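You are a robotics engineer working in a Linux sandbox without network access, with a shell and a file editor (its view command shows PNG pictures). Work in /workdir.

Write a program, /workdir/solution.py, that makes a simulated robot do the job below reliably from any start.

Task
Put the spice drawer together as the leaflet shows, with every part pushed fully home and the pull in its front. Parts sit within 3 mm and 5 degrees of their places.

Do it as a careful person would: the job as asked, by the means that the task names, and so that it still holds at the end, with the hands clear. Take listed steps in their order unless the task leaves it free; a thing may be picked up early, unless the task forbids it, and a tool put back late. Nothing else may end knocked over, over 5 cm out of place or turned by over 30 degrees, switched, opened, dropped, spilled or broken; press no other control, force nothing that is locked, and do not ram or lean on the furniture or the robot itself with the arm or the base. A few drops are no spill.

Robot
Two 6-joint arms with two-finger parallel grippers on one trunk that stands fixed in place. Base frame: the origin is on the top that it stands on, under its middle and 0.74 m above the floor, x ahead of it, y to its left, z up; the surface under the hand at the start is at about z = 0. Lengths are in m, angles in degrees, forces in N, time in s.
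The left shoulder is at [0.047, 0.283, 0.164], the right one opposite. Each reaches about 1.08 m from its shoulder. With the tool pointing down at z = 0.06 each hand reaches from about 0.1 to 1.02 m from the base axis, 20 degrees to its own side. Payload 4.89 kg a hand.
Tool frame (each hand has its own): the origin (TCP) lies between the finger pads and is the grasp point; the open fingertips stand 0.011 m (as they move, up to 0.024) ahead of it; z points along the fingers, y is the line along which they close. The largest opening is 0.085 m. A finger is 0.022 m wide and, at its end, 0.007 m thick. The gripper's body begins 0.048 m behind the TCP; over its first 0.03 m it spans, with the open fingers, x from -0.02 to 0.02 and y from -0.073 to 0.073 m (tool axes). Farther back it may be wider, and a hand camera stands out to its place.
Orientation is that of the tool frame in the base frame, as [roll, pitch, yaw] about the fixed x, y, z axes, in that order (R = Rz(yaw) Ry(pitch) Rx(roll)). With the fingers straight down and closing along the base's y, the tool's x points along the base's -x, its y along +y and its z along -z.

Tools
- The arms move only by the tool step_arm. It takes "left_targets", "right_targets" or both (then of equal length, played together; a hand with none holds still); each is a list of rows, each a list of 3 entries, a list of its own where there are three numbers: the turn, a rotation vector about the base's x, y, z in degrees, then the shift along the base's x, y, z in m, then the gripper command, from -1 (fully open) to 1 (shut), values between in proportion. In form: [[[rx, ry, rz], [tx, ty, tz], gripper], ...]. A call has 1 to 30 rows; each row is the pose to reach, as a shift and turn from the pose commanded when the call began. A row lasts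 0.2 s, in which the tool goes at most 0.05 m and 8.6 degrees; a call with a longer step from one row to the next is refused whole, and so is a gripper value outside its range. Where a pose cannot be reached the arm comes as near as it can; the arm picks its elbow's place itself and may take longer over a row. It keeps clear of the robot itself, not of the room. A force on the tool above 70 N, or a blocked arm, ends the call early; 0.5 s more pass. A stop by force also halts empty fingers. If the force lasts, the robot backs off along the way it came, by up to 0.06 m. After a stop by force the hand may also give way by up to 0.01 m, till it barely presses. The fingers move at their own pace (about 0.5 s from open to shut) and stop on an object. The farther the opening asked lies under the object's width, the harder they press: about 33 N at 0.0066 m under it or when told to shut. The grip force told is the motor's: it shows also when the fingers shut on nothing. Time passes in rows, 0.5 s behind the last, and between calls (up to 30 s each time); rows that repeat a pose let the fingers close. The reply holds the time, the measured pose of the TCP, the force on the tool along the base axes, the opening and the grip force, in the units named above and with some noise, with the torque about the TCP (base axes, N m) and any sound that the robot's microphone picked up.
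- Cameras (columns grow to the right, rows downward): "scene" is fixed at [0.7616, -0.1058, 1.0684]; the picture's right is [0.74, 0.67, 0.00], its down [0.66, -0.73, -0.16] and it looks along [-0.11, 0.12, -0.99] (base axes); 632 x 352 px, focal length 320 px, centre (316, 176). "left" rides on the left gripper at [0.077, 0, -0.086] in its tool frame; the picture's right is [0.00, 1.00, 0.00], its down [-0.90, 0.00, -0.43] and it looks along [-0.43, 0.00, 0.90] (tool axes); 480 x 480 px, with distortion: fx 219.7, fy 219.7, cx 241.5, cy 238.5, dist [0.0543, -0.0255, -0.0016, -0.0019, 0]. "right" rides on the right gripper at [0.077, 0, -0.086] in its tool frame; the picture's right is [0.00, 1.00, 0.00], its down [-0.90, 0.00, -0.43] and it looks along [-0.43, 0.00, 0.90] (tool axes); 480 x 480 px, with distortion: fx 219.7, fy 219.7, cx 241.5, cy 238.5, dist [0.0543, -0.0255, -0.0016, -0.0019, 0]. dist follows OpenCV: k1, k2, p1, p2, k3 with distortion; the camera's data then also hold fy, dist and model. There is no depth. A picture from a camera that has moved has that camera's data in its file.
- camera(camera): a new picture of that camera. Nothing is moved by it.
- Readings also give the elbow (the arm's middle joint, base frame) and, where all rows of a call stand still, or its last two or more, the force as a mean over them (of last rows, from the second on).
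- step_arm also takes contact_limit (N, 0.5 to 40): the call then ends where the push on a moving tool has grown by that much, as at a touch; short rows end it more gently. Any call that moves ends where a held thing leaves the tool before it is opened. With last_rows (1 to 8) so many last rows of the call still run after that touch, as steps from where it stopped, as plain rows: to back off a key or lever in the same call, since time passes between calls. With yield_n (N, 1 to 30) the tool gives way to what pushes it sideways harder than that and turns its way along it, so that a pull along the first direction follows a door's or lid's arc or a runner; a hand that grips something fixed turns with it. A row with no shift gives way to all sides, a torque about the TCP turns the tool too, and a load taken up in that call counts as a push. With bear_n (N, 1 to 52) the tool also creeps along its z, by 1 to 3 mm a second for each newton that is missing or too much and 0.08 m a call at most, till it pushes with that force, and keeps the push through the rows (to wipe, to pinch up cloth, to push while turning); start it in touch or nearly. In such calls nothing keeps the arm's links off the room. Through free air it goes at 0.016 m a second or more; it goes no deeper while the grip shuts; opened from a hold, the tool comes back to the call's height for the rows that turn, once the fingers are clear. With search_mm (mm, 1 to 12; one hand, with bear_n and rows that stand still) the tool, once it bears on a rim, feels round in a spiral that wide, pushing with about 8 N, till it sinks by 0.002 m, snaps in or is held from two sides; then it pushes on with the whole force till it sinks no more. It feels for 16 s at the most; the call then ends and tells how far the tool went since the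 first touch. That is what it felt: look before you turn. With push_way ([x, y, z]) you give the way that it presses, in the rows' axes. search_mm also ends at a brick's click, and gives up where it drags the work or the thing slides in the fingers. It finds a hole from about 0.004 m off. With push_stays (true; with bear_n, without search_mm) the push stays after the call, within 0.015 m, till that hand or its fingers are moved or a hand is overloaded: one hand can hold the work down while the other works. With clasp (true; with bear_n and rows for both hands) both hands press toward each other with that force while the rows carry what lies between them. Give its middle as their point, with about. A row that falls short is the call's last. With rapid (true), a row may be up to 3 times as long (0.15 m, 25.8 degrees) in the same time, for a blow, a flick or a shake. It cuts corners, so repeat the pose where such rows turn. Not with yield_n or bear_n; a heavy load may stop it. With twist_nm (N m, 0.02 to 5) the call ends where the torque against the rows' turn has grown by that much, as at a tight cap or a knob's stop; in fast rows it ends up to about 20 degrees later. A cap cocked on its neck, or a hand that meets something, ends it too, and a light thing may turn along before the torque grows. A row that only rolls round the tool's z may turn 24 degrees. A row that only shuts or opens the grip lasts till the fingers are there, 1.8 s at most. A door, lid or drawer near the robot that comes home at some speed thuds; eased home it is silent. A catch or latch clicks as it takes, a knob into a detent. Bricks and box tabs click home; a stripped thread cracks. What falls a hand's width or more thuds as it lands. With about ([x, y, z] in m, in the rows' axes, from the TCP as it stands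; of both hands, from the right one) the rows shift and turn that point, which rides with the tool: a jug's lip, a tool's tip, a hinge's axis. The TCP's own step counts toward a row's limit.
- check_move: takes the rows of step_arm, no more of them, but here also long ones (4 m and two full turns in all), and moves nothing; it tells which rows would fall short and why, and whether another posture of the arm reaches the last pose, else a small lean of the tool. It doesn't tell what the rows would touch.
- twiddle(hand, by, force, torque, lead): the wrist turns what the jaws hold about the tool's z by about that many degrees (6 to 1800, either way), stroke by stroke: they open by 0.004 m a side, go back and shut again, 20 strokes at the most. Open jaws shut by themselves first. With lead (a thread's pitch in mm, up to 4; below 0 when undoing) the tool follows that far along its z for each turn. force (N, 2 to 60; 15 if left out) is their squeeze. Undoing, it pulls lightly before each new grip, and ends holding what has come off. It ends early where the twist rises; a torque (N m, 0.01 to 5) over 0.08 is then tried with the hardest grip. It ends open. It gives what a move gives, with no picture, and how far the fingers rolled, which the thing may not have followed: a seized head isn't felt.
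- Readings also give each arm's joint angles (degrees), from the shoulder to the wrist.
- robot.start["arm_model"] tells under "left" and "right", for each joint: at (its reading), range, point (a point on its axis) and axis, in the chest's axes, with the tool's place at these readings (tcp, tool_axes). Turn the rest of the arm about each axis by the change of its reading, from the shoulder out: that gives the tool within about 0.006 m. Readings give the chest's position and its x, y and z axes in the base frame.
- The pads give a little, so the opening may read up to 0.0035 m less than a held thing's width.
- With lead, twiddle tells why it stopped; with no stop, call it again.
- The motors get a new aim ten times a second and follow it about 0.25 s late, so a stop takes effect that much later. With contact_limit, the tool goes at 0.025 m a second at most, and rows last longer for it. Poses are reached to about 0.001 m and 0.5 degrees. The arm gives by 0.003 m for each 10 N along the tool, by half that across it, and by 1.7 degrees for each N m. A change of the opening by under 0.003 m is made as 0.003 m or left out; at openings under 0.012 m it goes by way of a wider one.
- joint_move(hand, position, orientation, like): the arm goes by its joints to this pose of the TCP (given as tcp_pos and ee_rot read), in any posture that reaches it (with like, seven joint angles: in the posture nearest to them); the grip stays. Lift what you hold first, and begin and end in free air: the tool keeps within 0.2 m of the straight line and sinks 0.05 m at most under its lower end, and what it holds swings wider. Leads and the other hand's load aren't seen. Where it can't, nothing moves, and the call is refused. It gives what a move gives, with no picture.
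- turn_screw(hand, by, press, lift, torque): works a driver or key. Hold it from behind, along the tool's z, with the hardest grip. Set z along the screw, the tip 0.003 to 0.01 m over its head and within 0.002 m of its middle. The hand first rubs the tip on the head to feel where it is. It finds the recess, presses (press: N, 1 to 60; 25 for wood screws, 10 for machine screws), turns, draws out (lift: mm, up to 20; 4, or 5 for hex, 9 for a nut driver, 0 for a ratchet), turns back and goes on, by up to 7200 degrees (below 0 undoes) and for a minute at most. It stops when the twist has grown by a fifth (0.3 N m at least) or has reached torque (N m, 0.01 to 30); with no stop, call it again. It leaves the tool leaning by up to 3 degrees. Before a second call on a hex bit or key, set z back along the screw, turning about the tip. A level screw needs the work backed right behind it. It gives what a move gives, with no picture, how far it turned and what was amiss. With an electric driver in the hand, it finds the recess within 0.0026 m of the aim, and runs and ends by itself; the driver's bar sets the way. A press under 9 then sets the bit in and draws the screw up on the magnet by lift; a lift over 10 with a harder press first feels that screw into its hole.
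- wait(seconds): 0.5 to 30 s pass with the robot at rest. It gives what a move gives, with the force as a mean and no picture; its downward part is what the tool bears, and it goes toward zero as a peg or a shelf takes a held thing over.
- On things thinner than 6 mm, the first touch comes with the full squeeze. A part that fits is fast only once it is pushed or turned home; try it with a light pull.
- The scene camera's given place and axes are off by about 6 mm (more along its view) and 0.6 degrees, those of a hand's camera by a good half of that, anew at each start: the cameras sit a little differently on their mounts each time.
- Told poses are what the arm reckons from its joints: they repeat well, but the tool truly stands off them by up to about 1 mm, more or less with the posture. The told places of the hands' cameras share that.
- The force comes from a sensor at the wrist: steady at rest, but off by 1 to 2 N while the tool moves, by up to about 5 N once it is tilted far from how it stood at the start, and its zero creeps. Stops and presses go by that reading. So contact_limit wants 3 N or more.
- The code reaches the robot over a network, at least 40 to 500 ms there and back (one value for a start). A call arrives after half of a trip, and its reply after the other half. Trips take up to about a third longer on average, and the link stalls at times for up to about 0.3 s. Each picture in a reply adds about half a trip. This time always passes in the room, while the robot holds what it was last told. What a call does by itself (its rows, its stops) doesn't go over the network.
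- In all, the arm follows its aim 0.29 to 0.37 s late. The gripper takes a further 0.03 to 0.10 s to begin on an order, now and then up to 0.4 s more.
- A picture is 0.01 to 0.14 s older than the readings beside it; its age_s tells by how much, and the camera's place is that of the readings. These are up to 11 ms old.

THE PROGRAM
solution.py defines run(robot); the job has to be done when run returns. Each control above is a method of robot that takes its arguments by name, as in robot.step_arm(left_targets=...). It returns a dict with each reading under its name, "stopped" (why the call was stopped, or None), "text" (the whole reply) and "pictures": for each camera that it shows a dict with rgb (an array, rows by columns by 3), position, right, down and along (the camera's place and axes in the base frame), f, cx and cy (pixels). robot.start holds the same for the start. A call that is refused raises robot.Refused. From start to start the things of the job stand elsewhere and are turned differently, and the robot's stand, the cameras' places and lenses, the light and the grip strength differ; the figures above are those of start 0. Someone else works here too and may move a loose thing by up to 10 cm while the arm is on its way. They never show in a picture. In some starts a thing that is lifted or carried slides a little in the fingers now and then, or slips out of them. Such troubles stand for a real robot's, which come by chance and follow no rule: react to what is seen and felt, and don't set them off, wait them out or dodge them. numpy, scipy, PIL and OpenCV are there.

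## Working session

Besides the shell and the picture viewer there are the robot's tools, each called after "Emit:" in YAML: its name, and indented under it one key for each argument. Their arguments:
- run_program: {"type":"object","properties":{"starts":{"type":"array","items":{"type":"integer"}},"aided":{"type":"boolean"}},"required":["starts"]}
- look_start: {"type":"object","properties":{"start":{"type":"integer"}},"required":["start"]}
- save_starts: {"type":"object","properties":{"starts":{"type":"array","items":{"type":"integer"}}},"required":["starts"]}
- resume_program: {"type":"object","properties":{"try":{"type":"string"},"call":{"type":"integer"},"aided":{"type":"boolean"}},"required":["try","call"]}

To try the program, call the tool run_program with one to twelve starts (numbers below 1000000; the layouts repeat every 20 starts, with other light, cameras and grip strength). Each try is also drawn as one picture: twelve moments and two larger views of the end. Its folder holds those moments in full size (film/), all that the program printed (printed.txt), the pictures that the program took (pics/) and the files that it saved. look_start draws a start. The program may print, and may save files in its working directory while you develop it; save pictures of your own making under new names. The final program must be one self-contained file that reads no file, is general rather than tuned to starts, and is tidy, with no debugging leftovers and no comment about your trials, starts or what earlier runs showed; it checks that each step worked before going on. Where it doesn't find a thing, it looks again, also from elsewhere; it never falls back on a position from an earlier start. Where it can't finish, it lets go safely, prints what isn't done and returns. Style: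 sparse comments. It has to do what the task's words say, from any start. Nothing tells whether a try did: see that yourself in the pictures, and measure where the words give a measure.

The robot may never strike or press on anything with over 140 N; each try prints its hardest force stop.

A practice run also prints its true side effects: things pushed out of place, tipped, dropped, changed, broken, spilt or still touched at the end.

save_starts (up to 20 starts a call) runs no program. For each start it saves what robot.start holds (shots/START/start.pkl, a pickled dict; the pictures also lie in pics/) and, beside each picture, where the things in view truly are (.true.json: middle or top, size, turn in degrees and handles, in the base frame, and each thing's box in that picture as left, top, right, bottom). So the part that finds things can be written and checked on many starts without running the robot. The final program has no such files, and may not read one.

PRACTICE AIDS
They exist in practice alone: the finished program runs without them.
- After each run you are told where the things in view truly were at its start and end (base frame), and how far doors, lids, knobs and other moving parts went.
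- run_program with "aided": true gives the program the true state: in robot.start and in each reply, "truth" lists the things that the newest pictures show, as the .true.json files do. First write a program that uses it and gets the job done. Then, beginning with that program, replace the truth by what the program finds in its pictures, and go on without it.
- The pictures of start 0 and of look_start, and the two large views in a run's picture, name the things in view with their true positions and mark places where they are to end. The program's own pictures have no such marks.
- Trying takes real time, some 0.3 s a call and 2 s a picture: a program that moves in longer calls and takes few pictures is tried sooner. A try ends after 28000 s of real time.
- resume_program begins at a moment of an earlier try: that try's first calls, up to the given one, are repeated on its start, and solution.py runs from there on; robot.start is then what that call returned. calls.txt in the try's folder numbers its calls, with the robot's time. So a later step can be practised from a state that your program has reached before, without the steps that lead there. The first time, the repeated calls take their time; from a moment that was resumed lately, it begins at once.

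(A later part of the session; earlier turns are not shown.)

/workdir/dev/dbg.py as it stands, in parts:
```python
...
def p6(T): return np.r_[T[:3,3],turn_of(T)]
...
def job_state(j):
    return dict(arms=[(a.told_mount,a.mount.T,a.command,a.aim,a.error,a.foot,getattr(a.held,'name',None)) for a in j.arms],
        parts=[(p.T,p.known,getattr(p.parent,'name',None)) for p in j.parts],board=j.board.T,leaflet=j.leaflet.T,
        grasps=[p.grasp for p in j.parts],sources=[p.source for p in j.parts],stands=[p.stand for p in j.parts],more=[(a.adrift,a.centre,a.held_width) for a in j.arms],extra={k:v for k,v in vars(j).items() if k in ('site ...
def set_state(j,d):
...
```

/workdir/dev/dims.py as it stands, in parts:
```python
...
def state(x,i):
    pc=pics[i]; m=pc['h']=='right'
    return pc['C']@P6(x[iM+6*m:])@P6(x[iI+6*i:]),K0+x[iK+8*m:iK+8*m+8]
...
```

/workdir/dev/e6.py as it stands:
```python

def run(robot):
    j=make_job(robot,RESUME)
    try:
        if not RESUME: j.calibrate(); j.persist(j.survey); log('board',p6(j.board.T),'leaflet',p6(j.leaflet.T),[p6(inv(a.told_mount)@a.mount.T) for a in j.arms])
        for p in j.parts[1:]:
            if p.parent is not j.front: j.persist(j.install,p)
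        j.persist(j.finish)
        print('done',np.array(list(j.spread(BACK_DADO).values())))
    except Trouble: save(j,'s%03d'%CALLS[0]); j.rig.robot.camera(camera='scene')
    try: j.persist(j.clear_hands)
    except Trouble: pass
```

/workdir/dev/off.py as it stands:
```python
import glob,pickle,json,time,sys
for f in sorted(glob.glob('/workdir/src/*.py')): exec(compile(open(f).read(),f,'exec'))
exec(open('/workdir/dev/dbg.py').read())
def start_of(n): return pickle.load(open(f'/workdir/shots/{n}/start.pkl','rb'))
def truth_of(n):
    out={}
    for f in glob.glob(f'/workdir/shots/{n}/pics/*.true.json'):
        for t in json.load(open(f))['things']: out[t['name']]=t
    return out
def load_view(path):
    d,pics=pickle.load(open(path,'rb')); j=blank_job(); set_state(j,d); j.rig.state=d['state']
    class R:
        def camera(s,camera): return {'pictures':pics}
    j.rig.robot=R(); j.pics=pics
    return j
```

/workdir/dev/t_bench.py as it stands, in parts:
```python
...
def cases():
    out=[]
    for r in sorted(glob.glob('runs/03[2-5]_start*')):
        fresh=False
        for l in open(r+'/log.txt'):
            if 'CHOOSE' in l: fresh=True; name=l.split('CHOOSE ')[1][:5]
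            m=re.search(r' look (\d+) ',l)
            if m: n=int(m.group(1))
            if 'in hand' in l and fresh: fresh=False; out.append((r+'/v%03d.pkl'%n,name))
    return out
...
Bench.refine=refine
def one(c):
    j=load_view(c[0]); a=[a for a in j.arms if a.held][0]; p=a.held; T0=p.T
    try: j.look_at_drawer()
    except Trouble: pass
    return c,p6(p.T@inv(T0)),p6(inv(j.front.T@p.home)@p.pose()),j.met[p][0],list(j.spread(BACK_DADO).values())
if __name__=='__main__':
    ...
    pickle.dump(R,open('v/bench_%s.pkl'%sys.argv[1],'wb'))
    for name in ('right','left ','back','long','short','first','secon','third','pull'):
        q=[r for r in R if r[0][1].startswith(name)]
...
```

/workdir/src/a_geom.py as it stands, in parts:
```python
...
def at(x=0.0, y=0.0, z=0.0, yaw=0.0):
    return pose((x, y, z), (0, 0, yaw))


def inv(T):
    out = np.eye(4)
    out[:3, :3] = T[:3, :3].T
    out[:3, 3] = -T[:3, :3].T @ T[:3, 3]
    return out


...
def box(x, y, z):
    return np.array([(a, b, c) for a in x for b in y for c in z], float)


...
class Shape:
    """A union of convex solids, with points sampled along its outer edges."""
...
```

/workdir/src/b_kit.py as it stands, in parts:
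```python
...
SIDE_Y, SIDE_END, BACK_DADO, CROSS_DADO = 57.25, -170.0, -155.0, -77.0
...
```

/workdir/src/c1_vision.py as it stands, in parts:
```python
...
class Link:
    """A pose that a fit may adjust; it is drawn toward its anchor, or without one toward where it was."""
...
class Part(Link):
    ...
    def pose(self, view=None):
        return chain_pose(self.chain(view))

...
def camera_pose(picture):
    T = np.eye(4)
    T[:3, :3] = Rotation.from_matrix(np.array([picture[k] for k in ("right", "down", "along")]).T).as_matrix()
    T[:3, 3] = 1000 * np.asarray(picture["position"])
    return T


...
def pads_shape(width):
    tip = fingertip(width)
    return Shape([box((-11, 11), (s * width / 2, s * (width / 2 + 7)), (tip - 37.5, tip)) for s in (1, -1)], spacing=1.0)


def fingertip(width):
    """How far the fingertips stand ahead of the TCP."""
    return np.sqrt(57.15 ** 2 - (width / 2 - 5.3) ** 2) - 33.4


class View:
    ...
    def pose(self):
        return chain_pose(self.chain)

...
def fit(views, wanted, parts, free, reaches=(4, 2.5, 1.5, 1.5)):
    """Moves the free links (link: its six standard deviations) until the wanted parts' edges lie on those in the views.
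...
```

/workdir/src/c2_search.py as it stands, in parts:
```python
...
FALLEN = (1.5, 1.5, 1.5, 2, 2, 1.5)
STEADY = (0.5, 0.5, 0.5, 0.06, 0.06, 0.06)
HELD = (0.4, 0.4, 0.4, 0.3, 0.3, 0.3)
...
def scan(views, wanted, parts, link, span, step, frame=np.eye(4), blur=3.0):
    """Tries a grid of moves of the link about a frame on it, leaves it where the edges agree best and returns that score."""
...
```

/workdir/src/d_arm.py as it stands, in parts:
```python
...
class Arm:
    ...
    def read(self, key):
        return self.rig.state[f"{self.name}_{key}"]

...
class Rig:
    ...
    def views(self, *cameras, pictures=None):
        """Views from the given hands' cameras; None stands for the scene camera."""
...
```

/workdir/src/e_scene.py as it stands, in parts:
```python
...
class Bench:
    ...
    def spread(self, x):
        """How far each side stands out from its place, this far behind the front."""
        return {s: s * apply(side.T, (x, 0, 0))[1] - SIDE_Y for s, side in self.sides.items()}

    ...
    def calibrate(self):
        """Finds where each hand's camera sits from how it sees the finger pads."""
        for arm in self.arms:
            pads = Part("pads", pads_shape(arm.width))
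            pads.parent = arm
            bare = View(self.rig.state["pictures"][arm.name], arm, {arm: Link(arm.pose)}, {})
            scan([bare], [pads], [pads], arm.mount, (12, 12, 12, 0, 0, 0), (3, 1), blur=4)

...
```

View /workdir/v/m.jpg

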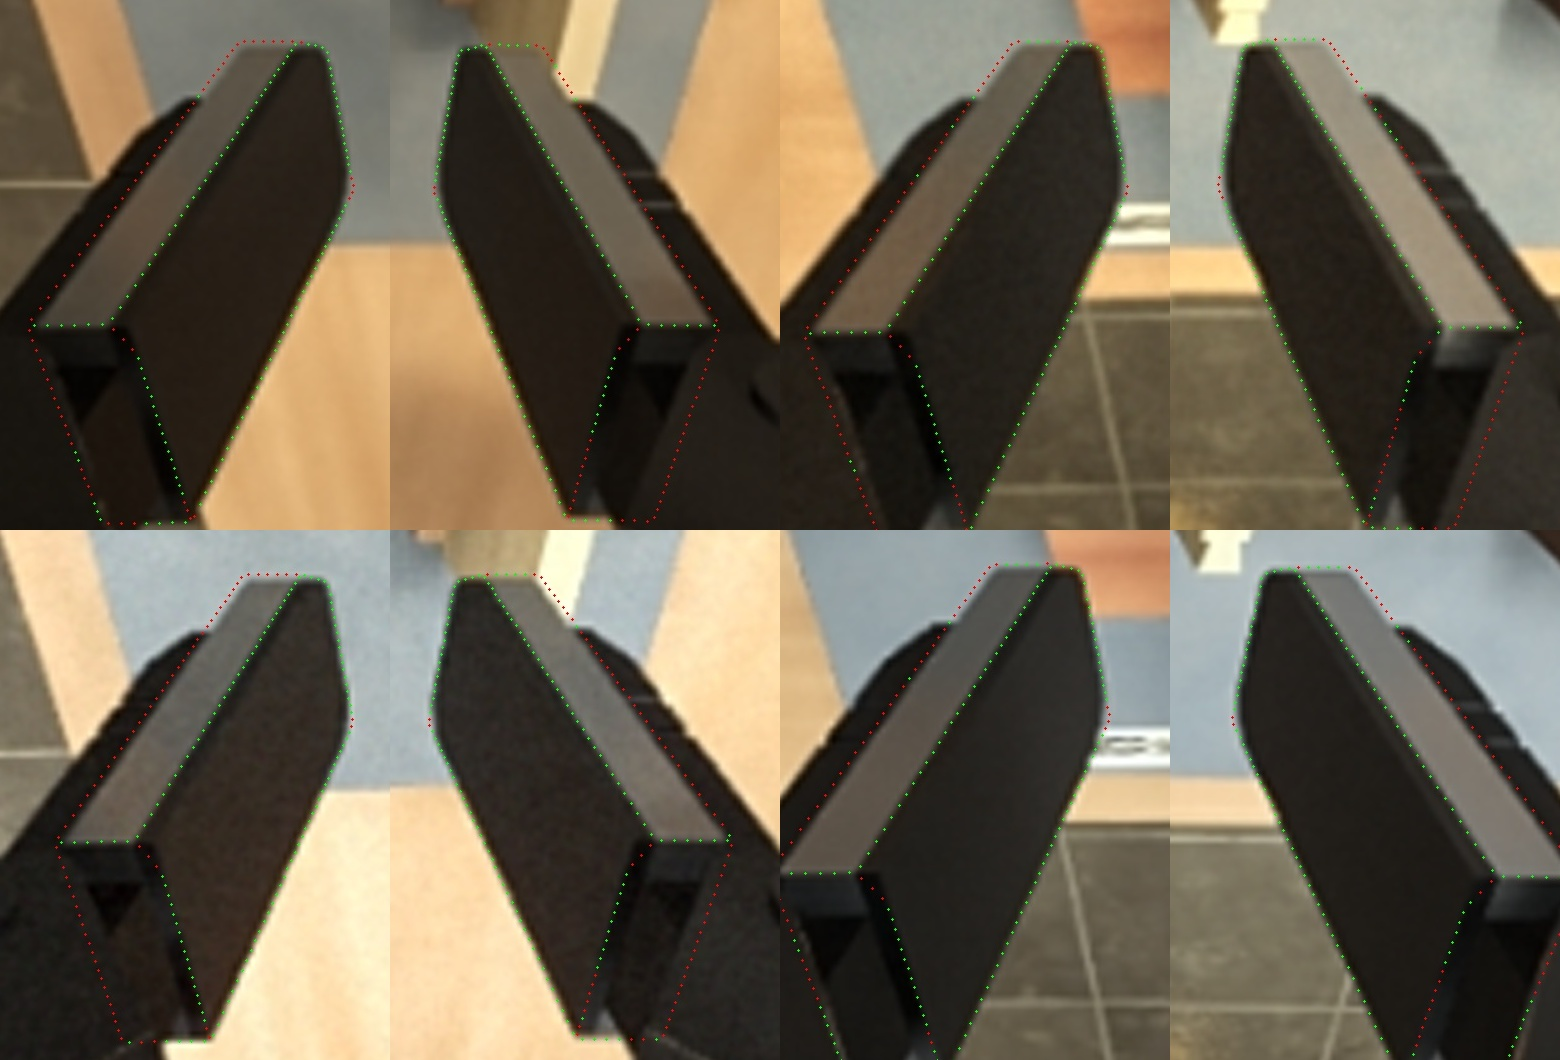

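```bash
cd /workdir && python3 dev/t_pads5.py "[0,1.3,6.45,-37.3,0.3,3.7,8]" | tail -12; grep -n "mount" src/*.py dev/dbg.py dev/e6.py dev/hooks.py; grep -n "centre" src/[d-g]*.py
```

```text
P [  0.     1.3    6.45 -37.3    0.3    3.7    8.  ] pads-board [-0.36 -0.28 -0.16] [0.78 0.67 0.52] score 0.7802820012532523 0.686726352188946
   (-11, 0, -18) 84 [38.    0.   58.27  0.92  1.9   0.  ] 0.1
   (-11, 3, -37) 84 [ 6.    0.29 16.47  1.61  0.    2.36] 0.53
   (-2, 0, -37) 84 [19.   -0.32  9.15  0.    2.49 -1.77] 0.34
   (-2, 0, 0) 84 [19.    0.1  54.29  0.    1.81 -0.79] 0.19
   (0, 6, -37) 84 [22.   -0.59  0.    0.    2.48 -2.04] 1.64
   (10, 1, -37) 84 [ 3.   -0.3   8.48  0.88 -2.04  2.47] 1.13
   (10, 1, -2) 84 [ 5.    0.01 48.93  1.56 -0.2   1.19] 0.25
   (11, 1, -20) 84 [34.    0.03 27.93  1.32  1.98  0.  ] 0.1
   (11, 4, -37) 84 [ 5.   -0.16 27.35  1.99  0.    2.18] 0.35
   (11, 4, -3) 84 [ 5.   -0.07 32.04  1.63  0.    1.15] 0.32
   (11, 6, -20) 84 [34.   -0.01 30.98  1.43  1.92 -0.  ] 0.06
src/c1_vision.py:95:        self.chain = [tools[arm], arm.mount] if arm else [Link(camera_pose(picture))]
src/d_arm.py:55:        self.told_mount = inv(self.pose) @ camera_pose(rig.state["pictures"][name])
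src/d_arm.py:56:        self.mount = Link(self.told_mount)
src/d_arm.py:212:                tools[arm].T = tools[arm].anchor = camera_pose(picture) @ inv(arm.told_mount)
src/e_scene.py:97:            scan([bare], [pads], [pads], arm.mount, (12, 12, 12, 0, 0, 0), (3, 1), blur=4)
src/e_scene.py:117:        free.update({arm.mount: (2, 2, 2, 0.5, 0.5, 0.5) for arm in self.arms})
src/e_scene.py:178:            scan([view], wanted, self.known, view.tools[view.arm], (3, 3, 1.5, 0, 0, 0), (1.5, 1), view.arm.mount.T)
dev/dbg.py:14:    return dict(arms=[(a.told_mount,a.mount.T,a.command,a.aim,a.error,a.foot,getattr(a.held,'name',None)) for a in j.arms],
dev/dbg.py:20:        a.told_mount,a.mount.T,a.command,a.aim,a.error,a.foot=m[:6]; a.held=by.get(m[6])
dev/e6.py:5:        if not RESUME: j.calibrate(); j.persist(j.survey); log('board',p6(j.board.T),'leaflet',p6(j.leaflet.T),[p6(inv(a.told_mount)@a.mount.T) for a in j.arms])
src/d_arm.py:54:        self.centre = 0.0
src/f_handle.py:86:        T = inv(arm.error) @ part.T @ part.grasp @ at(y=-arm.centre)
src/g_job.py:23:        arm.centre = (part.T @ part.grasp)[1, 3]
src/g_job.py:102:            T = self.front.T @ place @ hand(-132, 0, 62) @ at(y=-arm.centre)
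src/g_job.py:106:            T = inv(arm.error) @ self.front.T @ place @ hand(-132, 0, 62) @ at(y=-arm.centre)
```

```bash
cd /workdir && python3 - <<'E'
def sub(p,*pairs):
    s=open(p).read()
    for a,b in pairs:
        assert a in s,(p,a); s=s.replace(a,b)
    open(p,'w').write(s)
sub('src/c1_vision.py',("[tools[arm], arm.mount] if arm","[tools[arm], arm.seat, Link(arm.mount)] if arm"),
('''    tip = fingertip(width)
    return Shape([box((-11, 11), (s * width / 2, s * (width / 2 + 7)), (tip - 37.5, tip)) for s in (1, -1)], spacing=1.0)
''','''    pad = np.vstack([box((-11, 8), (0, 6.45), (-37.3, 0.3)), box((11,), (1.3, 6.45), (-37.3, -3.4))]) + (0, width / 2, fingertip(width))
    return Shape([pad, pad * (1, -1, 1)], spacing=1.0)
'''))
sub('src/d_arm.py',('''        self.centre = 0.0
        self.told_mount = inv(self.pose) @ camera_pose(rig.state["pictures"][name])
        self.mount = Link(self.told_mount)
''','''        self.mount = inv(self.pose) @ camera_pose(rig.state["pictures"][name])
        self.seat = Link(np.eye(4))
'''),("inv(arm.told_mount)","inv(arm.mount)"))
sub('src/e_scene.py',('''            scan([bare], [pads], [pads], arm.mount, (12, 12, 12, 0, 0, 0), (3, 1), blur=4)
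''','''            scan([bare], [pads], [pads], arm.seat, (15, 12, 15, 0, 0, 0), (3, 1), blur=4)
            fit([bare], [pads], [pads], {arm.seat: (3, 3, 3, 0.1, 0.1, 0.1)})
'''),("{arm.mount: (2, 2, 2, 0.5, 0.5, 0.5)","{arm.seat: (0.05, 0.05, 0.05, 0.5, 0.5, 0.5)"),("view.arm.mount.T","view.arm.mount"))
sub('src/f_handle.py',(" @ at(y=-arm.centre)",""))
sub('src/g_job.py',(" @ at(y=-arm.centre)",""),("        arm.centre = (part.T @ part.grasp)[1, 3]\n",""))
sub('src/c2_search.py',("STEADY = (0.5, 0.5, 0.5, 0.06, 0.06, 0.06)","STEADY = (1, 1, 1, 0.1, 0.1, 0.1)"))
sub('dev/dbg.py',("(a.told_mount,a.mount.T,a.command","(a.mount,a.seat.T@a.mount,a.command"),("a.told_mount,a.mount.T,a.command,a.aim,a.error,a.foot=m[:6];","a.mount,M,a.command,a.aim,a.error,a.foot=m[:6]; a.seat.T=M@inv(a.mount);"),("(a.adrift,a.centre,","(a.adrift,0,"))
sub('dev/e6.py',("p6(inv(a.told_mount)@a.mount.T)","p6(a.seat.T)"))
sub('dev/t_bench.py',("def one(c):\n    j=load_view(c[0]);","SEATS=pickle.load(open('dev/seats.pkl','rb'))\ndef one(c):\n    j=load_view(c[0])\n    for a in j.arms: a.seat.T=SEATS[c[0][:-9]][a.name]\n    pass;"),
("return c,p6(p.T@inv(T0)),p6(inv(j.front.T@p.home)@p.pose()),j.met[p][0],list(j.spread(BACK_DADO).values())","return c,p6(p.T@inv(T0)),p6(inv(j.front.T@p.home)@p.pose()),j.met[p][0],[p6(inv(v.tools[v.arm].anchor)@v.tools[v.arm].T) for v in j.vs]"),
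("    for name in (","    print('links rms',np.sqrt((np.array([r[4] for r in R])**2).mean((0,1))),'max',np.abs([r[4] for r in R]).max((0,1)))\n    for name in ("),
("; p=a.held; T0=p.T","; p=a.held; T0=p.T=a.seat.T@inv(old[a])@p.T"),("    for a in j.arms: a.seat.T=SEATS","    old={a:a.seat.T for a in j.arms}\n    for a in j.arms: a.seat.T=SEATS"))
E
cat > dev/t_recal.py <<'E'
exec(open('/workdir/dev/off.py').read())
from multiprocessing import Pool
def one(r):
    fs=sorted(glob.glob(r+'/v0*.pkl')); j=load_view(fs[9]); vs=[]; old=[a.seat.T for a in j.arms]; first={}
    for f in fs[:8]:
        d,pics=pickle.load(open(f,'rb')); j.rig.state=d['state']
        if len(pics)==1 and d['parts'][0][1]==False:
            vs+=j.rig.views(*[a for a in j.arms if a.name in pics],pictures=pics)
            for k in pics: first.setdefault(k,pics[k])
    j.rig.state=dict(j.rig.state,pictures=first,left_gripper_width=.0852,right_gripper_width=.0852)
    for a in j.arms: a.seat.T=np.eye(4); a.held=None
    j.calibrate(); pad=[a.seat.T for a in j.arms]
    free={j.board:(5,5,.3,.05,.05,1),**{a.seat:(.05,.05,.05,.5,.5,.5) for a in j.arms},**{v.tools[v.arm]:STEADY for v in vs}}
    met=fit(vs,[j.board],[j.board],free,(6,5,4,4,2.5,2.5,1.5,1.5))
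    sh=np.array([p6(inv(v.tools[v.arm].anchor)@v.tools[v.arm].T) for v in vs])
    print(r[5:],len(vs),'%.2f'%met[j.board][0],*[p6(inv(o)@a.seat.T) for o,a in zip(old,j.arms)],'links',np.abs(sh).max(0)[:3])
    return r,{a.name:a.seat.T for a in j.arms}
if __name__=='__main__':
    with Pool(2) as P: pickle.dump(dict(P.map(one,[r for r in sorted(glob.glob('runs/03[2-5]_start*')) if '034' not in r and len(glob.glob(r+'/v0*.pkl'))>12])),open('dev/seats.pkl','wb'))
E
export OMP_NUM_THREADS=1; python3 dev/t_recal.py; grep -c CHOOSE runs/032*/log.txt | head -3
```

```text
032_start50 8 0.98 [-1.71 -2.16 -1.43 -0.11  0.07  0.09] [ 0.51  0.86 -0.01  0.01  0.02  0.12] links [1.25 1.78 1.33]
032_start51 8 0.87 [-5.27 -5.25 -2.5  -0.51  0.42  0.05] [-1.26 -0.83 -0.4  -0.03  0.02  0.21] links [2.34 1.88 1.85]
032_start52 8 0.78 [-3.85 -1.47 -1.41 -0.09  0.15  0.05] [-2.7  -6.61 -3.06 -0.39  0.07  0.13] links [2.33 2.25 2.53]
033_start61 8 0.86 [ 3.72 -5.06 -1.08 -0.28 -0.    0.01] [ 1.7  -4.1  -1.4  -0.18 -0.04  0.09] links [2.51 2.72 1.61]
033_start64 8 0.98 [ 1.38  3.96  0.82  0.32 -0.09 -0.01] [ 0.86 -2.31 -1.97 -0.15  0.03  0.06] links [1.27 2.29 2.09]
033_start66 8 0.90 [ 3.05 -2.46  0.29 -0.09 -0.06 -0.22] [-4.23  4.12 -1.05  0.57  0.28 -0.19] links [2.77 2.43 1.11]
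035_start72 8 0.73 [-1.79  6.25  1.7   0.69 -0.04  0.36] [-0.98 -5.17 -2.64 -0.32  0.17  0.33] links [0.97 2.01 2.13]
035_start79 8 0.89 [-3.87  0.77 -0.74 -0.02  0.09  0.11] [2.58 2.46 2.24 0.52 0.06 0.09] links [1.9  2.45 2.23]
035_start81 8 0.97 [ 1.21  3.46  0.52  0.2  -0.07 -0.21] [-2.73  3.68 -0.54  0.33  0.15 -0.22] links [1.98 2.29 1.9 ]
032_start46 8 0.75 [ 0.35  4.73  0.29  0.42 -0.11 -0.06] [-4.38 -4.7  -3.26 -0.3   0.51 -0.17] links [1.82 2.8  2.02]
032_start48 8 0.98 [-0.49  2.49  0.97  0.17  0.01 -0.17] [-3.52  1.49 -1.29  0.12  0.16 -0.11] links [2.22 1.7  1.79]
032_start49 8 0.96 [ 1.44  5.22  1.06  0.44 -0.09 -0.01] [ 2.48  3.46 -0.23  0.23 -0.   -0.01] links [2.39 2.97 2.49]
032_start53 8 0.98 [-0.15 -0.39 -0.67  0.02  0.08 -0.07] [-0.42  1.04 -0.63  0.05  0.07 -0.04] links [0.87 1.19 0.6 ]
032_start54 8 0.98 [-0.42 -0.85 -0.09 -0.02  0.01 -0.09] [-3.55 -0.39 -1.96 -0.    0.11 -0.07] links [2.26 1.33 1.6 ]
032_start59 8 0.70 [-1.83 -7.17 -0.77 -0.17  0.41  0.17] [ 4.42 -2.92  0.77 -0.23 -0.38  0.03] links [2.35 2.54 1.5 ]
033_start70 8 0.74 [-4.15  2.37  0.29  0.12  0.12  0.04] [5.6  1.74 1.16 0.16 0.06 0.04] links [2.28 2.66 1.13]
033_start72 8 0.76 [-1.89  6.2   1.8   0.83 -0.    0.13] [-1.12 -5.25 -2.71 -0.21  0.18  0.23] links [1.3  2.92 1.76]
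033_start74 8 0.65 [ 6.63  0.21  1.01  0.02 -0.13 -0.21] [ 6.59  1.33  1.1   0.17  0.05 -0.21] links [3.62 2.22 0.91]
035_start84 8 0.97 [ 1.32  3.38  1.43  0.22  0.01 -0.11] [ 0.97  2.28  0.57  0.13  0.02 -0.07] links [2.3  2.74 2.36]
runs/032_start46/log.txt:0
runs/032_start47/log.txt:0
runs/032_start48/log.txt:0
```

```bash
cd /workdir && sed -i 's/arm.seat, (15, 12, 15, 0, 0, 0), (3, 1), blur=4)/arm.seat, (12, 12, 15, 0, 0, 0), (3, 1), arm.mount, blur=4)/' src/e_scene.py && sed -i "s/if 'CHOOSE' in l: fresh=True; name=l.split('CHOOSE ')\[1\]\[:5\]/if 'INSTALL' in l: fresh=True; name=l.split('INSTALL ')[1][:5]/; s/if 'in hand' in l and fresh:/if 'in hand' in l and fresh and r+'' in SEATS:/" dev/t_bench.py; export OMP_NUM_THREADS=1; python3 dev/t_recal.py; time python3 dev/t_bench.py c0 "pass"
```

```text
032_start46 8 0.98 [ 0.4  -0.38 -0.49 -0.05 -0.04  0.06] [ 1.01 -0.53 -0.85 -0.02  0.03  0.06] links [1.24 1.29 0.83]
032_start48 8 0.98 [-0.03 -0.58  0.37 -0.    0.03  0.06] [ 0.71 -0.69 -0.73 -0.04  0.02  0.08] links [1.01 0.68 0.88]
032_start49 8 0.98 [ 0.25 -0.78 -0.25 -0.03  0.    0.09] [ 1.27 -0.78 -0.59 -0.04 -0.01  0.09] links [2.04 1.49 0.5 ]
033_start61 8 0.98 [ 0.28  0.03 -0.8   0.01  0.02  0.03] [ 0.85  0.46 -0.57  0.    0.03  0.04] links [0.79 0.73 0.63]
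033_start64 8 0.98 [ 0.02 -0.24 -0.08 -0.03 -0.02  0.04] [ 0.86  0.32 -0.3   0.03  0.01  0.07] links [1.15 0.69 0.43]
033_start66 8 0.97 [-0.36 -0.86 -0.22 -0.04  0.03  0.07] [-0.1  -1.68 -0.35 -0.06  0.03  0.08] links [1.15 1.19 0.53]
035_start72 8 0.97 [-0.44  0.19  0.36  0.11  0.01  0.07] [ 0.16  0.74 -1.03  0.06  0.04  0.06] links [0.92 1.08 0.96]
035_start79 8 0.98 [-0.71 -0.52  0.43 -0.04  0.03  0.01] [-0.98 -0.05  0.6   0.01  0.05  0.03] links [0.35 0.46 0.44]
035_start81 8 0.98 [-0.82 -0.17 -0.43 -0.03  0.02  0.01] [-1.27 -1.15 -0.4  -0.06  0.08  0.03] links [0.49 1.2  0.52]
032_start50 8 0.98 [-0.05  0.1  -0.47  0.01  0.02  0.  ] [0.52 0.86 0.01 0.03 0.03 0.03] links [0.66 1.14 0.69]
032_start51 8 0.98 [-1.02 -0.15 -0.43 -0.03  0.02 -0.05] [-1.67 -0.36 -0.06  0.    0.06 -0.02] links [0.74 1.02 0.54]
032_start52 8 0.98 [-1.29  0.24  0.27  0.06  0.05 -0.06] [-2.1   0.86 -0.61  0.07  0.08 -0.04] links [1.46 1.25 0.6 ]
032_start53 8 0.98 [-0.71  0.02 -0.17  0.03  0.07 -0.06] [-0.94  0.67 -0.32  0.03  0.09 -0.03] links [1.24 1.16 0.49]
032_start54 8 0.98 [-0.45 -0.83 -0.01 -0.04  0.03  0.06] [ 0.12 -1.15 -0.63 -0.07  0.02  0.08] links [1.22 0.74 0.65]
032_start59 8 0.98 [-0.71 -1.2   0.75 -0.02  0.03  0.05] [-0.36 -1.39 -0.44 -0.03 -0.01  0.07] links [1.05 1.14 0.89]
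033_start70 8 0.98 [-0.68 -0.11 -0.12 -0.01  0.05 -0.07] [-1.27  0.51 -0.36  0.04  0.06 -0.04] links [0.87 1.01 0.42]
033_start72 8 0.98 [-0.55  0.17  0.45  0.09  0.03  0.07] [ 0.12  0.73 -1.03  0.06  0.07  0.08] links [0.68 1.17 1.24]
033_start74 8 0.98 [-0.47  0.18 -0.25  0.01  0.03  0.04] [ 0.86  0.3  -0.22 -0.01  0.03  0.07] links [0.84 0.9  0.33]
035_start84 8 0.98 [ 0.26 -0.93  0.66 -0.02  0.06 -0.04] [-1.01 -1.37 -0.98 -0.07  0.04 -0.  ] links [0.68 0.96 1.16]
links rms [0.52 0.47 0.56 0.04 0.04 0.03] max [1.57 1.47 1.65 0.12 0.14 0.1 ]
right 18 med [ 0.03  0.67  0.59 -0.08 -0.12 -0.05] sd [0.32 0.52 0.35 0.15 0.08 0.09] score 0.90 []
left  18 med [-0.13  0.47  0.23  0.43 -0.09 -0.02] sd [0.16 0.68 0.27 0.17 0.12 0.1 ] score 0.90 []
back 20 med [ 0.11  0.02 -0.1  -0.13  0.03 -0.  ] sd [0.25 0.36 0.34 0.18 0.12 0.13] score 0.79 [('start46/v083', [-0.1, 5.9, 0.1]), ('start53/v031', [0.4, 6.5, 0.2]), ('start66/v034', [-0.3, 14.9, 0.3])]
long 19 med [ 0.26  0.23 -0.72 -0.13  0.06  0.02] sd [0.88 0.33 1.08 0.21 0.16 0.13] score 0.87 [('start51/v034', [1.8, 2.4, -0.3]), ('start59/v043', [-2.5, -1.0, 0.2]), ('start66/v037', [0.5, 2.0, -0.1]), ('start74/v034', [0.5, 16.2, 0.1]), ('start79/v037', [0.3, 1.0, 0.0])]
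short 21 med [ 0.21 -0.15 -0.57  0.12 -0.01  0.09] sd [0.49 0.36 0.51 0.19 0.97 0.19] score 0.81 [('start52/v038', [-1.0, -0.1, 2.8]), ('start79/v040', [-0.3, -0.1, 3.4]), ('start81/v039', [-1.3, 1.3, 4.6]), ('start84/v078', [1.8, -0.7, 0.6])]
first 18 med [-0.22 -0.09 -0.21 -0.05 -0.01 -0.03] sd [0.41 0.42 0.36 0.09 0.24 0.16] score 0.81 []
secon 18 med [-0.06 -0.02 -0.12 -0.02  0.02 -0.02] sd [0.46 0.32 0.31 0.09 0.29 0.12] score 0.78 []
third 20 med [-0.13 -0.02 -0.2  -0.03  0.18  0.01] sd [0.52 0.35 0.4  0.12 0.33 0.11] score 0.79 []
pull 17 med [-0.2  -0.21 -0.14  0.    0.03 -0.02] sd [0.45 0.3  0.59 0.01 1.18 0.09] score 0.81 [('start48/v041', [1.1, -1.2, -3.1]), ('start79/v060', [-0.7, -0.2, 3.2])]
real	1m19.823s
user	2m28.895s
sys	0m2.594s
```

```bash
cd /workdir; ls; wc -l src/*.py; cat dev/mk.sh; cat src/a_geom.py src/b_kit.py
```

```text
__pycache__
bak
dev
pics
runs
shots
solution.py
src
start0
v
  134 src/a_geom.py
   48 src/b_kit.py
  223 src/c1_vision.py
  164 src/c2_search.py
  213 src/d_arm.py
  222 src/e_scene.py
  147 src/f_handle.py
  294 src/g_job.py
 1445 total
#!/bin/bash
# mk.sh [experiment] [resume state]
cd /workdir; cat src/*.py dev/dbg.py dev/hooks.py dev/${1:-e6}.py > solution.py
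if [ -n "$2" ]; then echo "RESUME='/workdir/$2'" >> solution.py; else echo "RESUME=None" >> solution.py; fi
python3 -m py_compile solution.py
"""Assembles the spice drawer kit with two arms. Lengths are in mm, angles in degrees, forces in N."""
from functools import cache, cached_property
from itertools import product

import cv2
import numpy as np
from scipy.spatial import ConvexHull, cKDTree
from scipy.spatial.distance import cdist
from scipy.spatial.transform import Rotation


# ---------------------------------------------------------------- poses

def pose(shift=(0, 0, 0), turn=(0, 0, 0)):
    """A pose from a shift and a rotation vector, or a stack of poses from arrays of them."""
    R = Rotation.from_rotvec(np.radians(turn)).as_matrix()
    T = np.tile(np.eye(4), R.shape[:-2] + (1, 1))
    T[..., :3, :3], T[..., :3, 3] = R, shift
    return T


def at(x=0.0, y=0.0, z=0.0, yaw=0.0):
    return pose((x, y, z), (0, 0, yaw))


def inv(T):
    out = np.eye(4)
    out[:3, :3] = T[:3, :3].T
    out[:3, 3] = -T[:3, :3].T @ T[:3, 3]
    return out


def apply(T, points):
    shift = T[:3, 3] if T.ndim == 2 else T[:, None, :3, 3]
    return np.asarray(points, float) @ np.swapaxes(T[..., :3, :3], -1, -2) + shift


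def turn_of(T):
    return Rotation.from_matrix(T[:3, :3]).as_rotvec(degrees=True)


def yaw_of(T):
    return np.degrees(np.arctan2(T[1, 0], T[0, 0]))


def wrap(angle):
    return (angle + 180) % 360 - 180


def norm(v):
    return np.linalg.norm(v, axis=-1)


# ---------------------------------------------------------------- shapes

def box(x, y, z):
    return np.array([(a, b, c) for a in x for b in y for c in z], float)


def upright(outline, z):
    return np.array([(a, b, c) for a, b in outline for c in z], float)


def lathe(profile, sides=24):
    angles = np.arange(sides) * 2 * np.pi / sides
    return np.array([(x, r * np.cos(a), r * np.sin(a)) for x, r in profile for a in angles])


def hull_planes(points):
    hull = ConvexHull(points)
    _, first, face = np.unique(np.round(hull.equations, 4) + 0.0, axis=0, return_index=True, return_inverse=True)
    return hull, hull.equations[first], face.ravel()


class Shape:
    """A union of convex solids, with points sampled along its outer edges."""

    def __init__(self, solids, spacing=2.0):
        self.solids = solids
        self.corners = np.vstack(solids)
        self.low, self.high = self.corners.min(0), self.corners.max(0)
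        self.middle = (self.low + self.high) / 2
        hulls = [hull_planes(s) for s in solids]
        self.planes = [h[1] for h in hulls]
        points, ways, faces, edges = [], [], [], []
        for k, (hull, planes, face) in enumerate(hulls):
            for i, triangle in enumerate(hull.simplices):
                for corner, j in enumerate(hull.neighbors[i]):
                    if face[i] >= face[j]:
                        continue
                    a, b = solids[k][np.delete(triangle, corner)]
                    n = max(1, round(norm(b - a) / spacing))
                    t = (np.arange(n) + 0.5) / n
                    p = a + t[:, None] * (b - a)
                    free = np.ones(n, bool)
                    for m, other in enumerate(self.planes):
                        if m != k:
                            free &= (p @ other[:, :3].T + other[:, 3]).max(1) > 0.02
                    edges += [len(points)] * free.sum()
                    points += list(p[free])
                    ways += [(b - a) / norm(b - a)] * free.sum()
                    faces += [(planes[face[i], :3], planes[face[j], :3])] * free.sum()
        self.points, self.ways, self.faces, self.edges = map(np.array, (points, ways, faces, edges))
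        self.sharp = (self.faces[:, 0] * self.faces[:, 1]).sum(1) < 0.5

    def holds(self, points, depth=0.0):
        return np.any([(points @ planes[:, :3].T + planes[:, 3]).max(1) < -depth for planes in self.planes], axis=0)

    def resting(self, turn):
        """The pose, turned so, that rests on z = 0 with its middle over the origin."""
        T = pose(turn=turn)
        T[:3, 3] = -np.r_[apply(T, self.middle)[:2], apply(T, self.corners)[:, 2].min()]
        return T

    def outline(self, T):
        """Edge samples that bound the shape at this pose as seen from above, their directions, and their height."""
        up = self.faces @ T[2, :3] > 0.05
        i = np.nonzero((up[:, 0] != up[:, 1]) & ~self.hides(1e5 * T[2, :3], self.points))[0]
        points = apply(T, self.points[i])
        height = np.median(points[:, 2])
        level = np.abs(points[:, 2] - height) < 6
        return points[level], self.ways[i[level]] @ T[:3, :3].T, height

    def hides(self, eye, points, margin=0.0):
        """Which of the points are hidden from the eye; both are in the shape's frame."""
        hidden = np.zeros(len(points), bool)
        for planes in self.planes:
            start = points @ planes[:, :3].T + planes[:, 3] + 0.03 - margin
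            rate = (eye - points) @ planes[:, :3].T
            t = -start / np.where(np.abs(rate) < 1e-9, 1e-9, rate)
            enter = np.where(rate < 0, t, 0).max(1)
            leave = np.where(rate > -1e-9, t, 1).min(1)
            hidden |= (enter < leave) & (leave < 1)
        return hidden


# ---------------------------------------------------------------- the kit

# Parts stand on z = 0 of their own frames, a side with its dovetail at the origin.
# The drawer's frame is that of its front, with x pointing out of the drawer.
BOARD_TOP, RAIL_TOP = 9.0, 18.0
SIDE_Y, SIDE_END, BACK_DADO, CROSS_DADO = 57.25, -170.0, -155.0, -77.0
SLAT_WIDTH, SLAT_Z, FLOOR_Z, HOLE_Z = 48.3, 5.2, 11.0, 32.2


def front_solids():
    solids = [box((-0.7, 9), (-70, 70), (0, 58)), box((-5.1, -0.7), (-3.4, 3.4), (0, 58)),
              box((-9, -5.1), (-3.4, 3.4), (0, 10.5))]
    for s in (1, -1):
        inner = [(-9, s * (SIDE_Y - 3.4)), (-0.7, s * (SIDE_Y - 5.05))]
        outer = [(-9, s * (SIDE_Y + 3.4)), (-0.7, s * (SIDE_Y + 5.05))]
        solids += [upright(inner + [(-9, s * 3.4), (-0.7, s * 3.4)], (0, 58)),
                   upright(outer + [(-9, s * 70), (-0.7, s * 70)], (0, 58)), upright(inner + outer, (0, 5))]
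    return solids


def side_solids(s):
    solids = [box((SIDE_END, -4.4), (0, 5), (0, 52)), upright([(-4.4, -3), (-4.4, 3), (4, 4.6), (4, -4.6)], (5.4, 52))]
    rear = [((SIDE_END, BACK_DADO - 5.4), -5), ((BACK_DADO - 5.4, BACK_DADO + 5.4), -1)]
    upper = [((BACK_DADO + 5.4, CROSS_DADO - 3.4), -5), ((CROSS_DADO - 3.4, CROSS_DADO + 3.4), -2), ((CROSS_DADO + 3.4, -4.4), -5)]
    solids += [box(x, (y, 0), (11.6, 52)) for x, y in rear + upper]
    solids += [box(x, (y, 0), (0, 5)) for x, y in rear + [((BACK_DADO + 5.4, -4.4), -5)]]
    return [p * (1, s, 1) for p in solids]


def notched_solids(half_thick, half_length, height, middle_x, middle_z):
    x = (-half_thick, half_thick)
    return [box(x, (-half_length, -3.45), (0, height)), box(x, (3.45, half_length), (0, height)),
            box(middle_x, (-3.45, 3.45), middle_z)]


BOARD = Shape([box((-170, 170), (-430, 430), (0, BOARD_TOP))], spacing=5.0)
LEAFLET = Shape([np.array([(x, y, z) for x, z in ((96, 2), (-44, 264), (-45, 263)) for y in (-210, 210)], float)], spacing=8.0)
EASEL = np.array([(96 - 141 * z / 264, y, z) for y, z in product(np.linspace(-210, 210, 43), np.linspace(0, 264, 31))])
FRONT = Shape(front_solids())
SIDES = {s: Shape(side_solids(s)) for s in (1, -1)}
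BACK = Shape(notched_solids(4.9, 55.7, 51.6, (-4.9, 1), (0, 51.6)))
LONG = Shape(notched_solids(2.9, 76, 35.7, (-2.9, 2.9), (0, 18)))
SHORT = Shape(notched_solids(2.9, 54.6, 35.7, (-2.9, 2.9), (18, 35.7)))
SLAT = Shape([np.vstack([box((-24.1, 24.1), (-56.3, 56.3), (1, 4.9)), box((-22.7, 22.7), (-56.3, 56.3), (0.1, 5.8))])])
PULL = Shape([lathe([(-19, 4.2), (-18, 5), (-7, 5)]), lathe([(-7, 8.5), (-5, 8.5), (-1, 5.6)]), lathe([(-1, 5.6), (3, 6.6)]),
              lathe([(3, 6.6), (6.8, 13), (15.2, 13), (19, 9.3)])], spacing=1.0)
```

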